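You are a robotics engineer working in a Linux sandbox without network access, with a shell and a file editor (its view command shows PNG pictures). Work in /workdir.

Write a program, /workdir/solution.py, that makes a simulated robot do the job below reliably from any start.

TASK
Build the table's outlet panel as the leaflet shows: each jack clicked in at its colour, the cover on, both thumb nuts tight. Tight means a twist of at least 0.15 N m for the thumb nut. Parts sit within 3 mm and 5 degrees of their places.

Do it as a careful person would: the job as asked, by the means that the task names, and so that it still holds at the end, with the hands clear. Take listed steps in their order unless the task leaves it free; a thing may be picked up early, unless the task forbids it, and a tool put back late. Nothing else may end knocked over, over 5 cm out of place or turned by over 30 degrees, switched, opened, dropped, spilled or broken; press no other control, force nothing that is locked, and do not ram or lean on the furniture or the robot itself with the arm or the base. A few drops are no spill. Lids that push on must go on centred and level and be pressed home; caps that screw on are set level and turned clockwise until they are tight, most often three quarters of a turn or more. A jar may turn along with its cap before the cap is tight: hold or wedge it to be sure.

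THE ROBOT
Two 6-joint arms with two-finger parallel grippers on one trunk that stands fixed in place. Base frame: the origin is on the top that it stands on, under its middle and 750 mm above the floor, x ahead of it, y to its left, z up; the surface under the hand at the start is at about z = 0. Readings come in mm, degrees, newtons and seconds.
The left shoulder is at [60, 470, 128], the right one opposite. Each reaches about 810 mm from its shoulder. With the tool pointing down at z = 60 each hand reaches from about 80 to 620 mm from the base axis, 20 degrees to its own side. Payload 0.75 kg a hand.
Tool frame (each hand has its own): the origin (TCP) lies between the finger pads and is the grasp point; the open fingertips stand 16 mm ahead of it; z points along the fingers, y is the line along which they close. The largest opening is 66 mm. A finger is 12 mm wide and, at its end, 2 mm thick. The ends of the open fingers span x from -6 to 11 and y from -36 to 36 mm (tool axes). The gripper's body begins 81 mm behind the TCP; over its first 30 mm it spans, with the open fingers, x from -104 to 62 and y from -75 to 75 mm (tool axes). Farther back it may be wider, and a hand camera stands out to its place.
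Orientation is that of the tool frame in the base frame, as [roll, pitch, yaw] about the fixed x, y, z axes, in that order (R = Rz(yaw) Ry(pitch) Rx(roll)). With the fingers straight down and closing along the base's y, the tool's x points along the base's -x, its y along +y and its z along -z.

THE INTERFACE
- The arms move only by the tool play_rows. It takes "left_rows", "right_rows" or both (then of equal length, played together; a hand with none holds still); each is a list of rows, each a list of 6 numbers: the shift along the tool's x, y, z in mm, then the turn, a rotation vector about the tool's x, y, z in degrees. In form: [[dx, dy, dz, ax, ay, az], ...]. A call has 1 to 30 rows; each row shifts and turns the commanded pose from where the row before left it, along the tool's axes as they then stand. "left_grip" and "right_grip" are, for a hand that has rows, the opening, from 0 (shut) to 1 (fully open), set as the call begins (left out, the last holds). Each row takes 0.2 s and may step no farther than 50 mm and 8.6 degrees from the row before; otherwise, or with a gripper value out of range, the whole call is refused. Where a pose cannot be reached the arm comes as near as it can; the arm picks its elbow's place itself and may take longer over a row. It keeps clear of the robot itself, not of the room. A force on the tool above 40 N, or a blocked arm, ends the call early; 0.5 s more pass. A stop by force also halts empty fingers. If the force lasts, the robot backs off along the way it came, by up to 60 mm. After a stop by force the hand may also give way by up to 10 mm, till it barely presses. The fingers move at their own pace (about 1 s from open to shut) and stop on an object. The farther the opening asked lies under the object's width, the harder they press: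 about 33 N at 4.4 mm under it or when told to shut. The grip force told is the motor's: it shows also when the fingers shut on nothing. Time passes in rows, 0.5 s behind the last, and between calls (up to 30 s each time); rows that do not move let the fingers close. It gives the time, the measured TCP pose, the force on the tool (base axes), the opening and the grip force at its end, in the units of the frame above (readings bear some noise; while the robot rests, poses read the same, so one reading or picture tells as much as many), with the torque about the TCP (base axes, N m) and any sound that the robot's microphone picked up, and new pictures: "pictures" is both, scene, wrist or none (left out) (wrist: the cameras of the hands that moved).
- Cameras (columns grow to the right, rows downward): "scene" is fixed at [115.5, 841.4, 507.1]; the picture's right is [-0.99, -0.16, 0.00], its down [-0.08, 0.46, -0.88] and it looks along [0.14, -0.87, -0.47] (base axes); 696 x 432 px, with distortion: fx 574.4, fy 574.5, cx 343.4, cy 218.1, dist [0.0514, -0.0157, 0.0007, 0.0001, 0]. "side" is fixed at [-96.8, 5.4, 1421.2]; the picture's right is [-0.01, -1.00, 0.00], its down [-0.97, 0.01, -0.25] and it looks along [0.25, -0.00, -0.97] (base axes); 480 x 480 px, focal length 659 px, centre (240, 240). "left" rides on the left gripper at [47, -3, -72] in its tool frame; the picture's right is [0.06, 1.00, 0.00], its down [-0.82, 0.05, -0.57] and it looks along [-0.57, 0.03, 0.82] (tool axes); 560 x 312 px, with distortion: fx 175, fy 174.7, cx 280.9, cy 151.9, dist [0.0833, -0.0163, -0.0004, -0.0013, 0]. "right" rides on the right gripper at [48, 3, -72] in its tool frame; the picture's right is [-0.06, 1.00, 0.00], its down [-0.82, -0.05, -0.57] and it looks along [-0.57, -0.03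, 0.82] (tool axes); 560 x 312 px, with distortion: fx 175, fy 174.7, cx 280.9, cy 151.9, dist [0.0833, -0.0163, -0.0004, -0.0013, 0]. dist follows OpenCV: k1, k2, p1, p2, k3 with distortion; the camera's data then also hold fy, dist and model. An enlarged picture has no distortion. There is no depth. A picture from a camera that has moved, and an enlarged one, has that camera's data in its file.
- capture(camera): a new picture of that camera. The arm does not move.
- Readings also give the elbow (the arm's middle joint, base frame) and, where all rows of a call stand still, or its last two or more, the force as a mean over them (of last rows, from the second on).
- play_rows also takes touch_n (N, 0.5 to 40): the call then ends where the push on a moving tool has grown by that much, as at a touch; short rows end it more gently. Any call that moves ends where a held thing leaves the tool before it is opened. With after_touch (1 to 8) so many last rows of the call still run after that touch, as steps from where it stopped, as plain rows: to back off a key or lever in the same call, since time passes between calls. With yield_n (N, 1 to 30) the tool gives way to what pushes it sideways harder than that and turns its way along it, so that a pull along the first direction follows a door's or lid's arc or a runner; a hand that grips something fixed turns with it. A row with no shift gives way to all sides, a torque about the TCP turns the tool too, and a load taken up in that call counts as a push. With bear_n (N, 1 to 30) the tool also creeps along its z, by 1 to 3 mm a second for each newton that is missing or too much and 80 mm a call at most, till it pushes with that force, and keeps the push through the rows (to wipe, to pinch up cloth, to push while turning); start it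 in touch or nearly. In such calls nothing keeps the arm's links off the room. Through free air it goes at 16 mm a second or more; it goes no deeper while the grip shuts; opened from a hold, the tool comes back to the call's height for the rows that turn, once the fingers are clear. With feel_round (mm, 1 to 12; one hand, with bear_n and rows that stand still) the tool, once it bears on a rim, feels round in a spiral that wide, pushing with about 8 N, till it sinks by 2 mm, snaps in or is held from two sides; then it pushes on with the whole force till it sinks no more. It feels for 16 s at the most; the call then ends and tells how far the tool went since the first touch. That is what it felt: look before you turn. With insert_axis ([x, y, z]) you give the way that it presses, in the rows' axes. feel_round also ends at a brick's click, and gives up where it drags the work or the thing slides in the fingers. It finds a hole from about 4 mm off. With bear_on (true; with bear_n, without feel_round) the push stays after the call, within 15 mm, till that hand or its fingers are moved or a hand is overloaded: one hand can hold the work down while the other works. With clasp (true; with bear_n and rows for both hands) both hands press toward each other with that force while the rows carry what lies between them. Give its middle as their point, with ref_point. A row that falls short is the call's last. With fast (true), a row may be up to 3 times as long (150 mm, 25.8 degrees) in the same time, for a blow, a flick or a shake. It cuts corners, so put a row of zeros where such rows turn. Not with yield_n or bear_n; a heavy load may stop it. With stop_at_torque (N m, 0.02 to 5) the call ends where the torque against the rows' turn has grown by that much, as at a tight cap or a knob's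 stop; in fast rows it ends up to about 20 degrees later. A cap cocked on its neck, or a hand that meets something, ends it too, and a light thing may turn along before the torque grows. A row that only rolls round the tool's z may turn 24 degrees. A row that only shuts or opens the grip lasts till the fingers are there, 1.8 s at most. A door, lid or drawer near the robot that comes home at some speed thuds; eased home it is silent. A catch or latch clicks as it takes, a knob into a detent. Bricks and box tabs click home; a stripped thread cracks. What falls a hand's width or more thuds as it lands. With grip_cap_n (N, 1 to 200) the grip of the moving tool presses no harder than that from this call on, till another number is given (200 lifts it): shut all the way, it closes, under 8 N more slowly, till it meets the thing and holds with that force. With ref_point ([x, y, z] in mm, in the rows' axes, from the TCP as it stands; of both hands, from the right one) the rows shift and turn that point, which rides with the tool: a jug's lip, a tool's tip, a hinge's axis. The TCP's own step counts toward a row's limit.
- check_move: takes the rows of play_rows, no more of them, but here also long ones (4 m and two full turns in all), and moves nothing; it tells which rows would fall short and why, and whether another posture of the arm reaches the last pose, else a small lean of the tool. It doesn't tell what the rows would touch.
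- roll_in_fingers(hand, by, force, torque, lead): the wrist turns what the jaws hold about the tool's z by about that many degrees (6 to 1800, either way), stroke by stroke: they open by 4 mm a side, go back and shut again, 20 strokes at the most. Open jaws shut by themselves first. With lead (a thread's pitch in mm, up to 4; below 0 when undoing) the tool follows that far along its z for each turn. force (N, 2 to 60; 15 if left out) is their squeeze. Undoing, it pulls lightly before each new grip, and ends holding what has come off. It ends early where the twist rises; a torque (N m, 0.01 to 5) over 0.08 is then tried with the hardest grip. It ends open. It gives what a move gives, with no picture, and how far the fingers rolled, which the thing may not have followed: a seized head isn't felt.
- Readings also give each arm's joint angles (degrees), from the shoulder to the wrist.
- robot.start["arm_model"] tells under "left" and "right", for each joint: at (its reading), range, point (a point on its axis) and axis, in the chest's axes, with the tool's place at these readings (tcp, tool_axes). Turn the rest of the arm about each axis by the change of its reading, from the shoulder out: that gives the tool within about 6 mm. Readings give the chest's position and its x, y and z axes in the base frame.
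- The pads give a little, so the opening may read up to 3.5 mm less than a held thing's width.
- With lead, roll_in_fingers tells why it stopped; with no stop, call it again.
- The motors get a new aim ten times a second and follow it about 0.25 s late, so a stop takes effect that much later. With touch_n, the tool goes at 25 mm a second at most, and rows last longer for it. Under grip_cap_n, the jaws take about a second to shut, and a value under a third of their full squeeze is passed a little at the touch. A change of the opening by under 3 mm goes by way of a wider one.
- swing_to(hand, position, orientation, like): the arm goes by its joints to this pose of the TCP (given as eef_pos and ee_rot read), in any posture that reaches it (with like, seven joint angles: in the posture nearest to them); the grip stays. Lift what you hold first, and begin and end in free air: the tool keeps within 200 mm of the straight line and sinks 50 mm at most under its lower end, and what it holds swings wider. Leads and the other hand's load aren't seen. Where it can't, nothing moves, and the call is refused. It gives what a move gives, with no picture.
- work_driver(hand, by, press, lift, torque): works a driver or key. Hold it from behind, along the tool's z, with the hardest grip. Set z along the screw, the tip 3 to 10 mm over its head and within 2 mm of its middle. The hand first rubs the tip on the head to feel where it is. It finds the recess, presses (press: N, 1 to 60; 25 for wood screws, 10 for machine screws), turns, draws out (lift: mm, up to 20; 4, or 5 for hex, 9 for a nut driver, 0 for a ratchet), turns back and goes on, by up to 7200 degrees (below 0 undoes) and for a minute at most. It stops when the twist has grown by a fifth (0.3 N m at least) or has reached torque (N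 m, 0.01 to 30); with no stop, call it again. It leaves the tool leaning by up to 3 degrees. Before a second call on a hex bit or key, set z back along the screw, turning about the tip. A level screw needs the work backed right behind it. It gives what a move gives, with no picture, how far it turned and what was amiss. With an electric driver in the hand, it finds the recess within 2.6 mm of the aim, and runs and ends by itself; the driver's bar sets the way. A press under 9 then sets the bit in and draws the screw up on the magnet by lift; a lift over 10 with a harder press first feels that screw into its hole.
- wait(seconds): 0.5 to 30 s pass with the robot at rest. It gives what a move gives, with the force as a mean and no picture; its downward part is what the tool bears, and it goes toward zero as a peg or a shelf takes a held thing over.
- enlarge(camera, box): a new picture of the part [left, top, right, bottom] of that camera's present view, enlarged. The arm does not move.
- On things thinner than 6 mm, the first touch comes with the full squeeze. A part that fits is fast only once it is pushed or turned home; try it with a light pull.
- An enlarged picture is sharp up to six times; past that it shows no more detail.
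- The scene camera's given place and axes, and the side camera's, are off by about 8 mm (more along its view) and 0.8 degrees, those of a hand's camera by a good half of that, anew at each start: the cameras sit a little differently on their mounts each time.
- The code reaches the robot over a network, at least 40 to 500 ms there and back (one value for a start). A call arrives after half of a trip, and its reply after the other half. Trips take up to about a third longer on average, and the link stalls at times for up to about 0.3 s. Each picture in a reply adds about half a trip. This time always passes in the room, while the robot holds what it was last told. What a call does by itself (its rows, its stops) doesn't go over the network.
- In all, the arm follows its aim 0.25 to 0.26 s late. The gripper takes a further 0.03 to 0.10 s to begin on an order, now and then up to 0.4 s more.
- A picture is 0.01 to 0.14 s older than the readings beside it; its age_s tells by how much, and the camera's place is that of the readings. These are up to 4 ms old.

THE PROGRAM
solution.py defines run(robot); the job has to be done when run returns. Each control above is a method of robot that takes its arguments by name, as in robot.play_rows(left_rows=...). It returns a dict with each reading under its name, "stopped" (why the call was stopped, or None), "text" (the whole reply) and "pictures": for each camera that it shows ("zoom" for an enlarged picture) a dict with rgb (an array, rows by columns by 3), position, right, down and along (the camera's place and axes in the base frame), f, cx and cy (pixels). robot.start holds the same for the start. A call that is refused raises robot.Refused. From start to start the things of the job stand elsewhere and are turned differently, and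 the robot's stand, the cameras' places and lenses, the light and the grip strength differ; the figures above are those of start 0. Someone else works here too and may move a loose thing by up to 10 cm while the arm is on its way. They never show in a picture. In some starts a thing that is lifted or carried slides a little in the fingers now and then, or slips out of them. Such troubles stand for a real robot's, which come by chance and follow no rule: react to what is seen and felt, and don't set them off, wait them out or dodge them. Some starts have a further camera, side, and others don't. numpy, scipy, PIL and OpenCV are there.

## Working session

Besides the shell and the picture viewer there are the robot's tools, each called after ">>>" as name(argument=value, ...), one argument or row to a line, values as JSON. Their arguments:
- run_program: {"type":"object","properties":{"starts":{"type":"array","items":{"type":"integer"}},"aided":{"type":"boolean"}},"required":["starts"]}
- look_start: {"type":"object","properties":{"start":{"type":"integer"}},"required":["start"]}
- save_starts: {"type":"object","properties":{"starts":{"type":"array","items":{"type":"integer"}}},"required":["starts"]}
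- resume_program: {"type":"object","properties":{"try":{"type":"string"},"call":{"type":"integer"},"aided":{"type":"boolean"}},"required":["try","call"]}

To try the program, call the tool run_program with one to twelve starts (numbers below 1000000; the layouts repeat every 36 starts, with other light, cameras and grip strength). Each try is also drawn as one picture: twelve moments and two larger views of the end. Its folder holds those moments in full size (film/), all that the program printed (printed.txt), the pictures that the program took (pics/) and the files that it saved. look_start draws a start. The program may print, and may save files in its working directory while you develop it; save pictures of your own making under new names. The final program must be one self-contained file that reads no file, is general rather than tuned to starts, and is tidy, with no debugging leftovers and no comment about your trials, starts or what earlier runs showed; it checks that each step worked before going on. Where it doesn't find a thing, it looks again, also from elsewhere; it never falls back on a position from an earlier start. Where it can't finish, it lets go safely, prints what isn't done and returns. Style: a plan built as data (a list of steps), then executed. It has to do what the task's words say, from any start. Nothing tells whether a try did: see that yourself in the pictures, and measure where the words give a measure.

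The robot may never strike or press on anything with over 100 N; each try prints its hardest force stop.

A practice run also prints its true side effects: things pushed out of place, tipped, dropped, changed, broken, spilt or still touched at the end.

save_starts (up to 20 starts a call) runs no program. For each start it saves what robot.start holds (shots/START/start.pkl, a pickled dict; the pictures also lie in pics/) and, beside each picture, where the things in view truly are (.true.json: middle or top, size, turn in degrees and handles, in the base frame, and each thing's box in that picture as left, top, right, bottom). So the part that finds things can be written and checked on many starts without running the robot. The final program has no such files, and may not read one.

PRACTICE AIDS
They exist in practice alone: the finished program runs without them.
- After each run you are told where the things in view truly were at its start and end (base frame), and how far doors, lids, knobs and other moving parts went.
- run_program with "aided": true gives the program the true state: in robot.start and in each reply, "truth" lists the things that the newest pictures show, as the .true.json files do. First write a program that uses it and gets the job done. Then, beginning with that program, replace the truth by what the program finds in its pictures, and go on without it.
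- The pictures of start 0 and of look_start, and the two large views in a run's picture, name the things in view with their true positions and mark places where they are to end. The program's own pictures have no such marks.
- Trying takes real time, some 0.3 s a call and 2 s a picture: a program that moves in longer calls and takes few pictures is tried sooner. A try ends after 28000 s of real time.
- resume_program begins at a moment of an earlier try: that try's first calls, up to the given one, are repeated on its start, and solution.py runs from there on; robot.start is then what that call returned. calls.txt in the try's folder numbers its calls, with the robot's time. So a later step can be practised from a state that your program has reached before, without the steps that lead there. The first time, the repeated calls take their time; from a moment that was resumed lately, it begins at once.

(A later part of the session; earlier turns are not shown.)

```bash
cd /workdir; ls; wc -l src/*; cat dev/build.sh; cat dev/e20.py; cat dev/sub.py
```

```text
dev
pics
runs
shots
solution.py
src
start0
    73 src/a_geom.py
   180 src/b_models.py
   207 src/c_fit.py
    55 src/d_kin.py
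   210 src/e_arm.py
   129 src/f_calib.py
   209 src/g_find.py
   135 src/h_plan.py
   179 src/i_look.py
   215 src/j_work.py
   307 src/k_fit.py
    38 src/z_plan.py
  1937 total
#!/bin/bash
cd /workdir; python3 - "$@" <<'P'
import glob,sys
parts=[open(f).read().rstrip('\n') for f in sorted(glob.glob('src/[a-z]_*.py'))+['dev/logger.py']+['dev/'+a for a in sys.argv[1:]]]
s='import os\nos.environ["OMP_NUM_THREADS"]=os.environ["OPENBLAS_NUM_THREADS"]="1"\n'+'\n\n\n'.join(parts)+'\n'
compile(s,'s','exec'); open('solution.py','w').write(s)
P
date
_run=run; _co=Fitter.carry_out
def _carry(b,*step):
    i=PLAN.index(Step(*step))
    if i==0: dump(b,'cal')
    if i in SUB.get(start_no(),range(18)): _co(b,*step); dump(b,i)
Fitter.carry_out=_carry
def run(robot):
    import resource
    robot=Proxy(robot); t0=time.time()
    try: _run(robot)
    finally:
        print('t',robot.t,round(time.time()-t0),round(time.process_time()),resource.getrusage(0).ru_maxrss//1000,'MB'); save()
SUB={}
```

```bash
cd /workdir; cat src/a_geom.py src/b_models.py
```

```text
from collections import namedtuple
from functools import cached_property
from itertools import product

import cv2
import numpy as np
from scipy.ndimage import gaussian_filter1d
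from scipy.optimize import least_squares
from scipy.spatial.transform import Rotation


# ---------------------------------------------------------------- poses (mm, degrees)

def pose(position=(0, 0, 0), rotation=None):
    T = np.eye(4)
    T[:3, 3] = position
    if rotation is not None:
        T[:3, :3] = rotation
    return T


def turn(vector):
    return cv2.Rodrigues(np.radians(np.asarray(vector, float)))[0]


def turn_of(R):
    return Rotation.from_matrix(R).as_rotvec(degrees=True)


def step(six):
    return pose(six[:3], turn(six[3:]))


def step_of(T):
    return np.r_[T[:3, 3], turn_of(T[:3, :3])]


def inv(T):
    return pose(-T[:3, :3].T @ T[:3, 3], T[:3, :3].T)


def apply(T, points):
    return np.asarray(points, float) @ T[:3, :3].T + T[:3, 3]


def flat(x, y, z, yaw=0.0):
    return pose((x, y, z), turn((0, 0, yaw)))


def yaw_of(T):
    return np.degrees(np.arctan2(T[1, 0], T[0, 0]))


def lean_of(T):
    return np.degrees(np.arccos(np.clip(T[2, 2], -1, 1)))


def wrap(angle, period=360.0):
    return (angle + period / 2) % period - period / 2


def raised(T, height):
    return pose((0, 0, height)) @ T


def levelled(T):
    return flat(*T[:2, 3], 0, yaw_of(T))


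def norm(v, axis=-1):
    return np.linalg.norm(v, axis=axis)


# ---------------------------------------------------------------- shapes of the parts
# A part's origin is the middle of its foot; x runs along the panel, y across it, z up.

WHITE, GREY, BLACK, DARK = (200, 200, 195), (150, 153, 155), (42, 44, 48), (10, 10, 10)
RED, YELLOW, BLUE, GREEN = (165, 48, 44), (185, 158, 42), (48, 85, 150), (42, 120, 58)
PURPLE, ORANGE, BRASS = (105, 60, 140), (170, 90, 35), (185, 150, 55)
STEEL, ALUMINIUM, SLATE, TABLE = (150, 152, 155), (185, 192, 200), (85, 90, 95), (125, 122, 115)


def shade(colour, factor):
    return tuple(factor * c for c in colour)


def box(size_x, size_y, z0, z1, colour, x=0.0, y=0.0, disc=False, top=None):
    """A box, an upright cylinder, or a taper whose top is given as (size_x, size_y, x, y)."""
    def ring(sx, sy, mx, my, z):
        return [(mx + i * sx / 2, my + j * sy / 2, z) for i, j in ((-1, -1), (1, -1), (1, 1), (-1, 1))]
    return ring(size_x, size_y, x, y, z0) + ring(*(top or (size_x, size_y, x, y)), z1), colour, disc


def patch(size_x, size_y, z, colour, x=0.0, y=0.0, disc=False):
    return box(size_x, size_y, z, z + 0.02, colour, x, y, disc)


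class Shape:
    """Convex solids, with points along their edges."""

    def __init__(self, solids, spacing=1.0):
        self.corners, self.colour, self.disc = (np.array([s[i] for s in solids]) for i in range(3))
        self.lo, self.hi = self.corners.min(1), self.corners.max(1)
        self.size = self.hi.max(0) - self.lo.min(0)
        self.main_colour = self.colour[(self.hi - self.lo).prod(1).argmax()]
        faces = self.corners[:, [(0, 1, 4), (1, 2, 5), (2, 3, 6), (3, 0, 7), (0, 2, 1), (4, 5, 6)]]
        self.normals = np.cross(faces[:, :, 1] - faces[:, :, 0], faces[:, :, 2] - faces[:, :, 0])
        self.normals /= norm(self.normals)[..., None]
        self.levels = (self.normals * faces[:, :, 0]).sum(-1)
        self.spacing = spacing
        runs = [run for k in range(len(solids)) for run in self._runs(k)]
        self.points, self.tangents = (np.concatenate([r[i] for r in runs]) for i in (0, 1))
        self.run = np.concatenate([np.full(len(r[0]), i) for i, r in enumerate(runs)])

    def _line(self, a, b):
        n = max(1, int(norm(b - a) / self.spacing + 0.37))
        return a + np.outer((np.arange(n) + 0.5) / n, b - a), np.tile((b - a) / norm(b - a), (n, 1))

    def _runs(self, k):
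        corners, lo, hi = self.corners[k], self.lo[k], self.hi[k]
        solid = hi[2] - lo[2] > 0.1
        for first in (4, 0) if solid else (4,):
            if self.disc[k]:
                for a in np.linspace(0, 2 * np.pi, 48, endpoint=False).reshape(16, 3):
                    c, s = np.cos(a), np.sin(a)
                    yield (corners[first:first + 4].mean(0) + np.c_[c, s, 0 * a] * (hi[0] - lo[0]) / 2,
                           np.c_[-s, c, 0 * a])
                continue
            for i in range(4):
                yield self._line(corners[first + i], corners[first + (i + 1) % 4])
                if first == 0:
                    yield self._line(corners[i], corners[i + 4])

    def edges(self, eye):
        """Edge points, their tangents and run numbers, with the cylinders' outlines seen from eye."""
        parts = [(self.points, self.tangents, self.run)]
        for k in np.flatnonzero(self.disc & (self.hi[:, 2] - self.lo[:, 2] > 3)):
            mid, r = (self.lo[k] + self.hi[k])[:2] / 2, (self.hi[k, 0] - self.lo[k, 0]) / 2
            away = eye[:2] - mid
            if norm(away) > 1.5 * r:
                for sign in (-1, 1):
                    a = np.arctan2(away[1], away[0]) + sign * np.arccos(r / norm(away))
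                    foot = mid + r * np.array([np.cos(a), np.sin(a)])
                    p, t = self._line(np.r_[foot, self.lo[k, 2]], np.r_[foot, self.hi[k, 2]])
                    parts.append((p, t, np.full(len(p), self.run[-1] + len(parts))))
        return (np.concatenate([p[i] for p in parts]) for i in range(3))

    def cast(self, eye, rays, up):
        """For each ray: how far it is to the first surface, and the colour expected there under light from above."""
        slope = (self.normals.transpose(1, 0, 2) @ rays.T).astype(np.float32) + 1e-9
        t = (self.levels - self.normals @ eye).T[..., None].astype(np.float32) / slope
        near, far = np.where(slope < 0, t, -np.inf), np.where(slope > 0, t, np.inf)
        for k in np.flatnonzero(self.disc):
            off = eye[:2] - (self.lo[k] + self.hi[k])[:2] / 2
            a, b = (rays[:, :2] ** 2).sum(1), rays[:, :2] @ off
            root = b ** 2 - a * (off @ off - ((self.hi[k, 0] - self.lo[k, 0]) / 2) ** 2)
            half = np.sqrt(np.maximum(root, 0))
            near[:4, k], far[:4, k] = np.where(root > 0, (-b - half) / a, np.inf), (half - b) / a
        enter = near.max(0)
        enter[(enter > far.min(0)) | (enter < 0)] = np.inf
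        first, each = enter.argmin(0), np.arange(len(rays))
        lit = self.normals[first, near[:, first, each].argmax(0)] @ up > 0.8
        return enter[first, each], self.colour[first] * np.where(lit, 1.0, 0.55)[:, None]


MODULE_TOP, SHOULDER, BAY_FLOOR, BAY_TOP, STUD_TOP = 36.5, 32.0, 8.0, 19.7, 54.0
FINGER_TIP, FINGER_X = 16.0, 3.5
STUD_X, PORT_X, PORT_Y, PORT_FLOOR, COVER_FOOT, COVER_TOP = 168.45, 11.0, 2.95, 19.0, 19.5, 42.8


def block(size_x, size_y, height, colour):
    """A box with a chamfered foot."""
    return [box(size_x - 2, size_y - 2, 0, 1, shade(colour, 0.6), top=(size_x, size_y, 0, 0)),
            box(size_x, size_y, 1, height, colour)]


def module(width, colour, *marks):
    return Shape(block(width, 42, SHOULDER, colour) + [box(width, 37.2, SHOULDER, MODULE_TOP, colour)]
                 + [patch(sx, sy, MODULE_TOP + 0.01 * k, *rest) for k, (sx, sy, *rest) in enumerate(marks)])


def carrier(colour, left, right):
    ports = [(16.2, 18.3, shade(colour, 0.45), x, PORT_Y) for x in (-PORT_X, PORT_X)]
    return module(45, colour, *ports, (16, 7, left, -PORT_X, -12.9), (16, 7, right, PORT_X, -12.9))


def jack(colour):
    return Shape(block(15, 17, 26, colour) + [patch(11.9, 8.3, 26, tuple(0.25 * np.array(colour) + (25, 22, 8)))], 0.7)


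def chassis():
    ribs = [box(1.4, 43.3, BAY_FLOOR, BAY_TOP, SLATE, x)
            for x in (-100.7, -53.15, -28.15, -3.18, 3.18, 28.15, 75.65, 123.15)]
    solids = [box(374.5, 91.6, 0, BAY_FLOOR + 0.4, shade(SLATE, 0.85))] + ribs
    for s, colour in ((-1, (190, 75, 70)), (1, (60, 120, 185))):
        solids += [box(374.6, 3.85, BAY_FLOOR, BAY_TOP, SLATE, 0, s * 23.575),
                   box(5.4, 43.3, BAY_FLOOR, BAY_TOP, SLATE, s * 150.1),
                   box(3.3, 43.3, BAY_FLOOR, BAY_TOP, SLATE, s * 185.65),
                   box(6, 6, BAY_FLOOR, STUD_TOP - 0.8, STEEL, s * STUD_X, disc=True),
                   patch(4.2, 4.2, STUD_TOP + 0.2, ALUMINIUM, s * STUD_X, disc=True),
                   patch(146.1, 12, BAY_FLOOR + 0.45, colour, s * 77.15, -35.93)]
    return Shape(solids, 2.0)


def cover():
    solids, top = [], COVER_TOP - COVER_FOOT
    for s in (-1, 1):
        solids += [box(374.4, 5.85, top - 3, top, ALUMINIUM, 0, s * 22.575),
                   box(374.4, 3.85, 0, top - 3, ALUMINIUM, 0, s * 23.575),
                   box(38.8, 39.3, top - 3, top, ALUMINIUM, s * 167.8),
                   box(3.3, 43.3, 0, top - 3, ALUMINIUM, s * 185.55),
                   patch(8.1, 8.1, top, shade(ALUMINIUM, 0.3), s * STUD_X, disc=True)]
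    return Shape(solids, 2.0)


def fingers(opening, whole=True):
    """The two fingers in the tool's frame: their tapered ends, and if whole their knuckles too."""
    solids = []
    for s in (-1, 1):
        solids.append(box(28.9, 13.3, -24, FINGER_TIP, DARK, FINGER_X, s * (opening / 2 + 8.85),
                          top=(10.2, 1.2, FINGER_X, s * (opening / 2 + 0.6))))
        if whole:
            solids.append(box(46, 20, -55, -24, DARK, FINGER_X, s * (opening / 2 + 13),
                              top=(32, 18, FINGER_X, s * (opening / 2 + 11))))
    shape = Shape(solids)
    ends = shape.points[:, 2] > -19.5
    shape.points, shape.tangents, shape.run = shape.points[ends], shape.tangents[ends], shape.run[ends]
    return shape


HOLDER = Shape([box(30, 54, 0, 9.45, TABLE)])
STUD = Shape([box(6, 6, COVER_TOP - 2, STUD_TOP - 0.8, STEEL, disc=True), patch(4.2, 4.2, STUD_TOP + 0.2, ALUMINIUM, disc=True)], 0.7)
SHAPES = {
    "chassis": chassis(),
    "cover": cover(),
    "mains": module(45, WHITE, (33.5, 33.5, shade(WHITE, 0.75), 0, 0, True)),
    "white carrier": carrier(WHITE, RED, YELLOW),
    "black carrier": carrier(BLACK, BLUE, GREEN),
    "fuse": module(22.4, RED, (15, 15, shade(SLATE, 0.7), 0, 0, True)),
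    "video": module(22.4, PURPLE, (6.3, 15.4, DARK)),
    "end block": Shape(block(29.8, 41.8, 32, BLACK) + [patch(9.2, 9.2, 32, DARK, disc=True)]),
    "charger": module(22.4, BLACK, *[(13.5, 6.1, DARK, 0, y) for y in (-8.1, 8.1)],
                      *[(10.5, 2.2, GREY, 0, y) for y in (-8.1, 8.1)]),
    "barrier": Shape([box(4, 41.8, 0.4, 9.5, ORANGE), box(4, 41.8, 9.5, 31.2, ORANGE),
                      box(4, 41.8, 31.2, 32, ORANGE, top=(2.4, 40.2, 0, 0))]),
    "nut": Shape([box(14, 14, 0, 3.5, shade(BRASS, 0.8), disc=True), box(24.1, 24.1, 3.5, 14.5, BRASS, disc=True),
                  patch(7.4, 7.4, 14.5, (30, 25, 15), disc=True)]),
    "red jack": jack(RED),
    "yellow jack": jack(YELLOW),
    "blue jack": jack(BLUE),
    "green jack": jack(GREEN),
    "blank": module(22.4, GREY),
}
```

```bash
cd /workdir; cat src/c_fit.py src/g_find.py
```

```text
# ---------------------------------------------------------------- fitting shapes to a picture

def log_colour(rgb):
    return np.log(np.asarray(rgb, np.float32) + 12)


def white_balance(rgb):
    """The gains that give the picture's plain parts the table's tint."""
    some = np.float32(rgb[::6, ::6].reshape(-1, 3))
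    plain = some[(np.ptp(log_colour(some), axis=1) < 0.5) & (some.mean(1) > 45)]
    gains = np.median(np.log(TABLE) - np.log(plain), 0) if len(plain) > 100 else np.zeros(3)
    return np.exp(gains - gains.mean())


def sample(image, pixels, how=cv2.INTER_LINEAR, border=cv2.BORDER_REPLICATE):
    grid = np.clip(pixels, -1e4, 1e4).astype(np.float32).reshape(len(pixels), -1, 2)
    return cv2.remap(image, grid, None, how, borderMode=border).reshape(pixels.shape[:-1] + image.shape[2:])


class Pinhole:
    """A camera's pose, focal length and centre."""

    def __init__(self, camera, f, centre):
        self.camera, self.f, self.centre = camera, f, centre

    def pixels(self, points):
        p = apply(inv(self.camera), points)
        return self.centre + self.f * p[..., :2] / np.maximum(p[..., 2:], 1.0)

    def rays(self, pixels):
        d = np.concatenate([(pixels - self.centre) / self.f, np.ones(pixels.shape[:-1] + (1,))], -1)
        return d @ self.camera[:3, :3].T

    def on_plane(self, pixels, z):
        rays, eye = self.rays(np.asarray(pixels, float)), self.camera[:3, 3]
        return eye + rays * (z - eye[2]) / np.minimum(rays[..., 2:], -1e-3)

    def cast(self, bodies, pixels):
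        """The depth and the colour that these bodies would show at these pixels."""
        rays = self.rays(pixels)
        depth, colour = np.full(len(rays), np.inf), np.tile(np.array(TABLE, float), (len(rays), 1))
        for shape, T in bodies:
            d, c = shape.cast(apply(inv(T), self.camera[:3, 3]), rays @ T[:3, :3], T[2, :3])
            colour[d < depth], depth = c[d < depth], np.minimum(d, depth)
        return depth, colour


class View(Pinhole):
    """An undistorted picture, and the fingers that stand in it."""

    def __init__(self, picture, camera, fingers=()):
        super().__init__(camera, picture["f"], np.array([picture["cx"], picture["cy"]]) - 0.5)
        self.picture, self.rgb = picture, picture["rgb"]
        self.smooth = cv2.GaussianBlur(self.rgb * np.float32(picture["balance"]), (0, 0), 0.5)
        self.layers = [self.smooth]
        self.free = np.zeros(self.rgb.shape[:2], np.uint8)
        self.free[2:-2, 2:-2] = 1
        self.fingers, self.clear = list(fingers), self.free.copy()
        for shape, T in self.fingers:
            for corners in apply(T, shape.corners):
                cv2.fillConvexPoly(self.clear, cv2.convexHull(self.pixels(corners).astype(np.int32)), 0)
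        self.clear = cv2.erode(self.clear, np.ones((5, 5), np.uint8))

    @cached_property
    def gain(self):
        """The factor that makes the picture's light like that of the table's colour."""
        some = self.smooth[self.clear > 0][::37]
        plain = some[np.ptp(log_colour(some), axis=1) < 0.35].mean(1)
        return float(np.mean(TABLE) / (np.percentile(plain, 65) if len(plain) > 100 else 100))

    def colours(self, pixels):
        return sample(self.smooth, pixels) * self.gain

    def shows(self, pixels, held=False):
        return sample(self.free if held else self.clear, pixels, cv2.INTER_NEAREST, cv2.BORDER_CONSTANT) > 0

    def together_with(self, other):
        """A view with only the edges that both show at the same place: those of a thing in the fingers."""
        both = View(self.picture, self.camera, self.fingers)
        both.layers.append(other.smooth)
        return both


class Roughness(Pinhole):
    """How strong a view's edges are; NaN where it shows nothing."""

    def __init__(self, view):
        super().__init__(view.camera, view.f, view.centre)
        grey = cv2.GaussianBlur(log_colour(view.smooth).mean(2), (0, 0), 0.8)
        self.image = np.where(view.clear > 0, np.hypot(*np.gradient(grey)), np.float32(np.nan))

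    def at(self, points):
        return sample(self.image, self.pixels(points))


class Edges:
    """Short stretches of a shape's visible edges, and how edge-like the picture is across each."""
    GRID = 0.5

    def __init__(self, view, shape, T, others, reach):
        points, tangents, run = shape.edges(apply(inv(T), view.camera[:3, 3]))
        world = apply(T, points)
        uv = view.pixels(world)
        depth = (world - view.camera[:3, 3]) @ view.camera[:3, 2]
        held = len(view.layers) > 1
        keep = np.flatnonzero(view.shows(uv, held) & (depth > 20))
        self.count = 0
        if len(keep) < 8:
            return
        bodies = [(shape, T)] + list(others) + (view.fingers if held else [])
        keep = keep[view.cast(bodies, uv[keep])[0] > depth[keep] - 0.4]
        along = view.pixels(world[keep] + 0.1 * tangents[keep] @ T[:3, :3].T) - uv[keep]
        length = norm(along) * 10 * shape.spacing
        normal = along[:, ::-1] * (1, -1) / (norm(along)[:, None] + 1e-9)
        sides = [view.cast(bodies, uv[keep] + s * normal) for s in (-0.6, 0.6)]
        contrast = log_colour(sides[1][1]) - log_colour(sides[0][1])
        backdrop = np.isinf(sides[0][0]) | np.isinf(sides[1][0])
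        real = ((norm(contrast) > 0.05) | backdrop) & (length > 0.3 * shape.spacing * view.f / depth[keep])
        if real.sum() < 8:
            return
        keep, length, normal, contrast, backdrop = (a[real] for a in (keep, length, normal, contrast, backdrop))
        key = run[keep] * 10000 + (np.cumsum(length) / 14).astype(int)
        firsts = np.flatnonzero(np.diff(key, prepend=-1))
        members = np.diff(firsts, append=len(key))

        def mean(values):
            return np.add.reduceat(values, firsts) / members.reshape((-1,) + (1,) * (values.ndim - 1))

        self.offsets = np.arange(-np.ceil(reach) - 2, np.ceil(reach) + 2.01, self.GRID)
        across = uv[keep, None] + self.offsets[None, :, None] * normal[:, None]
        contrast, backdrop = mean(contrast), mean(backdrop * 1.0) > 0
        sure = norm(contrast) > np.where(backdrop, np.inf if held else 0.9, 0.5)
        self.strength = np.inf
        for layer in view.layers:
            profile = mean(sample(layer, across, cv2.INTER_CUBIC))
            level = gaussian_filter1d(profile, 8 / self.GRID, axis=1, mode="nearest") if reach > 2 else profile.mean(1)[:, None]
            slope = np.gradient(profile, self.GRID, axis=1) / (level + 12)
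            signed = np.einsum("gkc,gc->gk", slope, contrast / (norm(contrast)[:, None] + 1e-9))
            strength = np.where(sure[:, None], np.maximum(signed, -0.15 * signed), 0.7 * norm(slope))
            self.strength = np.minimum(self.strength, strength)
        self.strength *= mean(view.shows(across, held) * 1.0) > 0.7
        self.weight = np.minimum(mean(length) * members / 14, 1.0) * np.where(sure | (backdrop & held), 1.0, 0.5)
        self.pixels_per_mm = view.f / np.median(depth[keep])
        moves = [(view.pixels(apply(T @ step(0.01 * e), points[keep])) - uv[keep]) * 100 for e in np.eye(6)]
        self.jacobian = mean(np.stack([(m * normal).sum(1) for m in moves], 1))
        self.uv, self.normal, self.points = mean(uv[keep]), mean(normal), mean(points[keep])
        self.count = len(members)

    def search(self, mean, spread, rng):
        """The move of the shape, drawn from a prior, under which its edges lie best on the picture's."""
        good = self.strength / (self.strength + 0.06)
        good = np.maximum(good - 0.7 * gaussian_filter1d(good, 6 / self.GRID, axis=1), 0)
        rows, whiten = np.arange(self.count, dtype=np.float32), np.linalg.inv(spread)
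        best, cloud = mean[None], mean + rng.standard_normal((1500, 6)) @ spread.T
        for blur in self.offsets[-1] * np.array([0.12, 0.08, 0.05, 0.03, 0.02, 0.01]):
            blur = max(blur, 0.4)
            smooth = gaussian_filter1d(good, blur / self.GRID, axis=1, output=np.float32)
            cloud = np.vstack([best, cloud])
            at = np.float32(cloud / self.GRID) @ np.float32(self.jacobian.T) - np.float32(self.offsets[0] / self.GRID)
            value = cv2.remap(smooth, at, np.tile(rows, (len(at), 1)), cv2.INTER_NEAREST) @ self.weight / self.weight.sum()
            value -= 0.002 * (((cloud - mean) @ whiten.T) ** 2).sum(1)
            best = cloud[np.argsort(-value)[:25]]
            info = self.jacobian.T @ self.jacobian / self.count / (1.2 * blur) ** 2 * 6 + 2 * whiten.T @ whiten
            cloud = np.repeat(best, 40, 0) + rng.standard_normal((1000, 6)) @ np.linalg.inv(np.linalg.cholesky(info))
        return best[0]

    def peaks(self):
        """Where the nearest clear edge lies across each stretch, and how far it is to be trusted."""
        at = (self.strength * np.exp(-0.5 * (self.offsets / (0.5 * self.offsets[-1])) ** 2))[:, 2:-2].argmax(1) + 2
        rows = np.arange(self.count)
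        at += np.argmax([self.strength[rows, at + k] for k in (-1, 0, 1)], 0) - 1
        a, b, c = (self.strength[rows, at + k] for k in (-1, 0, 1))
        shift = self.offsets[at] + self.GRID * np.clip(0.5 * (a - c) / np.minimum(a - 2 * b + c, -1e-9), -1, 1)
        return shift, (b >= a) * (b >= c) * b ** 2 / (b ** 2 + 0.035 ** 2)


def spread_of(shift, angle, pivot=(0, 0, 0), axes=np.eye(3)):
    """The square root of a prior's covariance, for shifts along these axes of the part and turns about them."""
    turns = axes * np.array(angle)
    return np.block([[axes * np.array(shift), np.cross(pivot, np.radians(turns).T).T], [np.zeros((3, 3)), turns]])


def fit(view, shape, prior, spread, others=(), searches=2):
    """Returns the shape's pose in the view, the share of its edges that were found, and the pose's information."""
    T, rng, whiten = prior, np.random.default_rng(0), np.linalg.inv(spread)
    for k in range(searches):
        probe = Edges(view, shape, T, others, 1)
        if probe.count < 4:
            return prior, 0.0, np.zeros((6, 6))
        narrow = spread * 0.4 ** k
        reach = np.clip(2.5 * np.percentile(norm(probe.jacobian @ narrow), 80), 4, 60)
        T = T @ step(Edges(view, shape, T, others, reach).search(np.zeros(6), narrow, rng))
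    for reach in (2, 1, 1):
        edges = Edges(view, shape, T, others, reach)
        if edges.count < 4:
            return prior, 0.0, np.zeros((6, 6))
        shift, trust = edges.peaks()
        J, move, drift = edges.jacobian, np.zeros(6), step_of(inv(prior) @ T)
        for scale in (1.5, 1.0, 0.7, 0.7):
            w = edges.weight * trust / (1 + ((shift - J @ move) / scale) ** 2) ** 2 / 0.7 ** 2
            info = J.T @ (J * w[:, None])
            move = np.linalg.solve(info + whiten.T @ whiten, J.T @ (w * shift) - whiten.T @ whiten @ drift)
        T = T @ step(move)
    found = (edges.weight * trust * (abs(shift - J @ move) < max(1.1, 0.45 * edges.pixels_per_mm))).sum() / edges.weight.sum()
    return T, found, info


# ---------------------------------------------------------------- finding the parts

LEVEL, SPAN = 25.0, 175
FALL_LEVELS = (0, 18, 40)


class Thing:
    def __init__(self, name, T, score=0.0):
        self.name, self.shape, self.T, self.score = name, SHAPES[name], T, score
        self.fitted = self.askew = False

    @property
    def middle(self):
        return apply(self.T, (0, 0, self.shape.size[2] / 2))

    @property
    def upright(self):
        return lean_of(self.T) < 30

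    @property
    def overturned(self):
        return lean_of(self.T) > 135

    def overlaps(self, other):
        if norm(self.T[:3, 3] - other.T[:3, 3]) > (norm(self.shape.size) + norm(other.shape.size)) / 2:
            return False
        for a, b in ((self, other), (other, self)):
            inside = abs(apply(inv(a.T), b.middle) - (0, 0, a.shape.size[2] / 2)) - a.shape.size / 2
            if inside.max() < b.shape.size.min() / 2 - 3:
                return True
        return False


def rests(name, lying):
    """The ways a part can rest: its pose under the middle of its upper face, and that face's size and height."""
    size = SHAPES[name].size
    if name == "cover":
        return [(pose((-167.85, 0, 0)), (38.8, 51, 23.3))]
    found = []
    for R in map(turn, [(0, 0, 0)] + lying * [(90, 0, 0), (0, 90, 0), (180, 0, 0)]):
        upper = abs(R @ size).round(1) - (0, 2.4 * (size[2] > 36 and R[2, 2] > 0.5), 0)
        found.append((pose((0, 0, upper[2] / 2) - R[:, 2] * size[2] / 2, R), tuple(upper)))
    return found


def tones(colours):
    """Brightness, and tint in two components."""
    r, g, b = np.moveaxis(log_colour(colours), -1, 0)
    return (r + g + b) / 3, (r - g) / 2 ** 0.5, (r + g - 2 * b) / 6 ** 0.5


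def likeness(seen, expected, brighter=0.0, slack=0.4, tinted=True):
    """From 0 to 1: how well two tones agree, given that light and sheen change brightness and pale the tint."""
    (light, a, b), (light0, a0, b0) = seen, expected
    scale = np.clip((a * a0 + b * b0) / (a0 ** 2 + b0 ** 2 + 1e-6), 0.5, 1.55)
    off = ((a - scale * a0) ** 2 + (b - scale * b0) ** 2) / (0.15 + 0.12 * scale * np.hypot(a0, b0)) ** 2
    return 1 / (1 + off * tinted + ((light - light0 - brighter) / slack) ** 2)


def colour_match(view, shape, T):
    """How well the part's upper side has the colours that it should."""
    box_ = view.pixels(apply(T, shape.corners.reshape(-1, 3)))
    lo, hi = np.maximum(box_.min(0), 0), np.minimum(box_.max(0), view.rgb.shape[1::-1])
    uv = np.stack(np.meshgrid(*np.linspace(lo, hi, 24).T), -1).reshape(-1, 2)
    depth, expected = view.cast([(shape, T)], uv)
    lit = (abs(expected[:, None] - shape.colour).max(2) < 0.1).any(1)
    keep = view.shows(uv) & np.isfinite(depth) & lit
    if keep.sum() < 8:
        return 0.0
    seen, expected = tones(view.colours(uv[keep])), tones(expected[keep])
    brighter = np.median(seen[0] - expected[0])
    hollow = expected[0] < tones(shape.main_colour)[0] - 0.45
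    return likeness(seen, expected, brighter, tinted=~hollow | (shape.size[0] > 40)).mean() / (1 + (brighter / 0.7) ** 2)


def end_for_end(shape, T):
    """The pose with the part's top where its foot was."""
    return T @ pose((0, 0, shape.size[2]), turn((180, 0, 0)))


def marks_seen(view, shape, T):
    """How strongly the marks on the part's top show: about 1 on its top, 0 on a plain face, None if it has none."""
    top = shape.size[2]
    grid = np.meshgrid(*[np.linspace(-side, side, 21) for side in 0.41 * np.minimum(shape.size[:2], 45)], top)
    points = np.stack(grid, -1).reshape(-1, 3)
    above = np.array([0, 0, 1000.0])
    expected = log_colour(shape.cast(above, points - above, np.array([0, 0, 1.0]))[1])
    seen = log_colour(view.colours(view.pixels(apply(T, points))))
    expected, seen = expected - expected.mean(0), seen - seen.mean(0)
    return (expected * seen).sum() / (expected ** 2).sum() if abs(expected).max() > 0.1 else None


def outlines(view, sizes):
    """For each size of upper face: how well a rectangle's edges show at each place, and at which turn."""
    eye, centre = view.camera[:3, 3], view.on_plane(view.centre, LEVEL)
    pixel = norm(centre - eye) / 200
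    grid = (np.arange(2 * SPAN + 1) - SPAN) * pixel
    plan = centre + np.stack(np.broadcast_arrays(grid[None], grid[:, None], 0), -1)
    uv = view.pixels(plan)
    colours, shown = view.colours(uv), cv2.erode(np.float32(view.shows(uv)), np.ones((3, 3)))
    image = cv2.GaussianBlur(log_colour(colours), (0, 0), 0.5)
    best = {size: np.zeros((2,) + shown.shape, np.float32) for size in sizes}
    for yaw in range(0, 180, 10):
        M = cv2.getRotationMatrix2D((SPAN, SPAN), yaw, 1)
        turned, seen, edges = cv2.warpAffine(image, M, shown.shape), cv2.warpAffine(shown, M, shown.shape), []
        for across in (np.outer(np.ones(5), (-0.1, 0, 0.1)), np.outer((-0.1, 0, 0.1), np.ones(5))):
            edge = cv2.sqrt(cv2.transform(cv2.filter2D(turned, -1, across) ** 2, np.ones((1, 3)))) * seen
            edges.append(edge / (edge + 0.06))
        edges = [np.maximum(edges[axis] - 0.3 * edges[1 - axis], 0) for axis in (0, 1)]
        for size in sizes:
            half = np.array(size[:2]) / 2 / pixel * (eye[2] - LEVEL) / (eye[2] - size[2] - 2.5)
            sides = []
            for axis in (0, 1):
                along = cv2.blur(edges[axis], (1, max(int(2 * half[1 - axis]) - 4, 1) | 1)[::1 - 2 * axis])
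                sides += [np.roll(along, sign * round(half[axis]), 1 - axis) for sign in (-1, 1)]
            score = sum(sides) / 6 + np.minimum(np.minimum(*sides[:2]), np.minimum(*sides[2:])) / 3
            score = cv2.warpAffine(score, M, shown.shape, flags=cv2.WARP_INVERSE_MAP | cv2.INTER_LINEAR)
            np.copyto(best[size][1], yaw, where=score > best[size][0])
            np.maximum(score, best[size][0], out=best[size][0])
    return plan, pixel, tones(colours), best


def guesses(view, lying, levels):
    """(score, name, rest, place, view) where the view may show a part; lying tells for each name if it may lie."""
    ways = [(name, raised(rest, level), (*size[:2], size[2] + level))
            for name in lying for rest, size in rests(name, lying[name]) for level in levels]
    plan, pixel, colours, best = outlines(view, {size for _, _, size in ways})
    eye, found = view.camera[:3, 3], []
    alike = {name: np.float32(likeness(colours, tones(SHAPES[name].main_colour), slack=0.6)) for name in lying}
    for name, rest, size in ways:
        score, yaws = best[size]
        score = score * cv2.blur(alike[name], (int(min(size[:2]) / pixel) | 1,) * 2) ** 0.7
        peaks = np.argwhere((score == cv2.dilate(score, np.ones((7, 7)))) & (score > 0.1))
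        for row, column in peaks[np.argsort(-score[tuple(peaks.T)])][:8]:
            x, y, _ = eye + (plan[row, column] - eye) * (eye[2] - size[2] - 2.5) / (eye[2] - LEVEL)
            found.append((score[row, column], name, rest, flat(x, y, 2.5, yaws[row, column]), view))
    return found


def examine(view, name, T, shift, angle, others=(), searches=2, colour_weight=0.5, lean=0.5):
    """A resting part fitted to the view, with a score for its edges and colours."""
    shape = SHAPES[name]
    pivot, rise = np.array([0, 0, shape.size[2] / 2]), min(shift, 2.5) + 0.4 * (lean - 0.5)
    leans = [lean, lean]
    if name == "cover":
        pivot[0] = np.clip(apply(inv(T), view.on_plane(view.centre, 24))[0], -STUD_X, STUD_X)
        leans[1] = max(0.5, lean / 3)
    if (name == "barrier" or "jack" in name) and T[2, 2] > 0.9 and lean < 1:
        others, leans = list(others) + [(HOLDER, T)], [1.5, 1.5]
    spread = spread_of((shift, shift, rise), (*leans, angle), pivot, (inv(T) @ levelled(T))[:3, :3])
    T, found, _ = fit(view, shape, T, spread, others, searches)
    thing = Thing(name, T, found * colour_match(view, shape, T) ** colour_weight)
    thing.askew = lean > 1
    return thing


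def best_views(views, thing):
    """The views that show the whole thing, the sharpest first."""
    corners = apply(thing.T, thing.shape.corners.reshape(-1, 3))
    shown = [(view.shows(view.pixels(corners)).mean(), view) for view in views]
    shown.sort(key=lambda pair: norm(pair[1].camera[:3, 3] - thing.middle) / (pair[0] + 0.01))
    return [view for share, view in shown if share > (0.3 if thing.name == "cover" else 0.7)]


def confirm(views, view, name, T, around):
    """The part fitted to a view, scored by that view and by the best of the others."""
    hiding = around or (lambda _: ())
    thing = examine(view, name, T, 3, 5, hiding(view))
    if around and thing.score < 0.8:
        askew = examine(view, name, T, 5, 8, hiding(view), searches=4, lean=10)
        thing = askew if askew.score > thing.score + 0.05 else thing
    for other in [v for v in best_views(views, thing) if v is not view][:1 if thing.score > 0.4 else 0]:
        again = examine(other, name, thing.T, 2, 2, hiding(other), lean=3 if thing.askew else 0.5)
        worse, thing = sorted((thing, again), key=lambda t: t.score)
        thing.score += 0.3 * (worse.score - thing.score)
    return thing


def find_parts(views, wanted, allowed, around=None):
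    """The likely parts in the views, best first; wanted is {name: (how many, may be lying)}.

    With around, which gives the known things in a view, a part may also have fallen on or against these."""
    lying, effort = {name: may_lie for name, (_, may_lie) in wanted.items()}, 3 if around else 1
    pool = [guess for view in views for guess in guesses(view, lying, FALL_LEVELS if around else (0,))]
    pool.sort(key=lambda guess: -guess[0])
    found = []
    for name, (count, may_lie) in wanted.items():
        shape, options = SHAPES[name], []
        sure = [t for t in found if t.score > 0.7]
        for score, _, rest, place, view in (guess for guess in pool if guess[1] == name):
            rough = Thing(name, place @ rest)
            if len(options) < effort * (200 if may_lie else 100) and allowed(rough) and not any(t.overlaps(rough) for t in sure):
                for T in (place @ flat(0, 0, 0, a) @ rest for a in (0, 90, 180, 270)):
                    options.append((Thing(name, T, score * colour_match(view, shape, T) ** 2), view))
        tried, good = [], 0
        for rough, view in sorted(options, key=lambda option: -option[0].score):
            there = [t for t in tried if t.overlaps(rough) and (t.upright, t.overturned) == (rough.upright, rough.overturned)]
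            if len(there) >= (1 if any(t.score > 0.78 for t in there) else 3) * effort:
                continue
            if len(tried) >= effort * (4 * count + 6 + 4 * may_lie) or (good >= count and not any(t.overlaps(rough) for t in tried)):
                continue
            tried.append(confirm(views, view, name, rough.T, around))
            good += tried[-1].score > 0.78 and not there
        found += [thing for thing in tried if allowed(thing)]
    chosen = []
    for thing in sorted(found, key=lambda t: -t.score - 0.05 * t.upright):
        if thing.score > 0.35 and not any(thing.overlaps(t) for t in chosen):
            chosen.append(thing)
    return chosen
```

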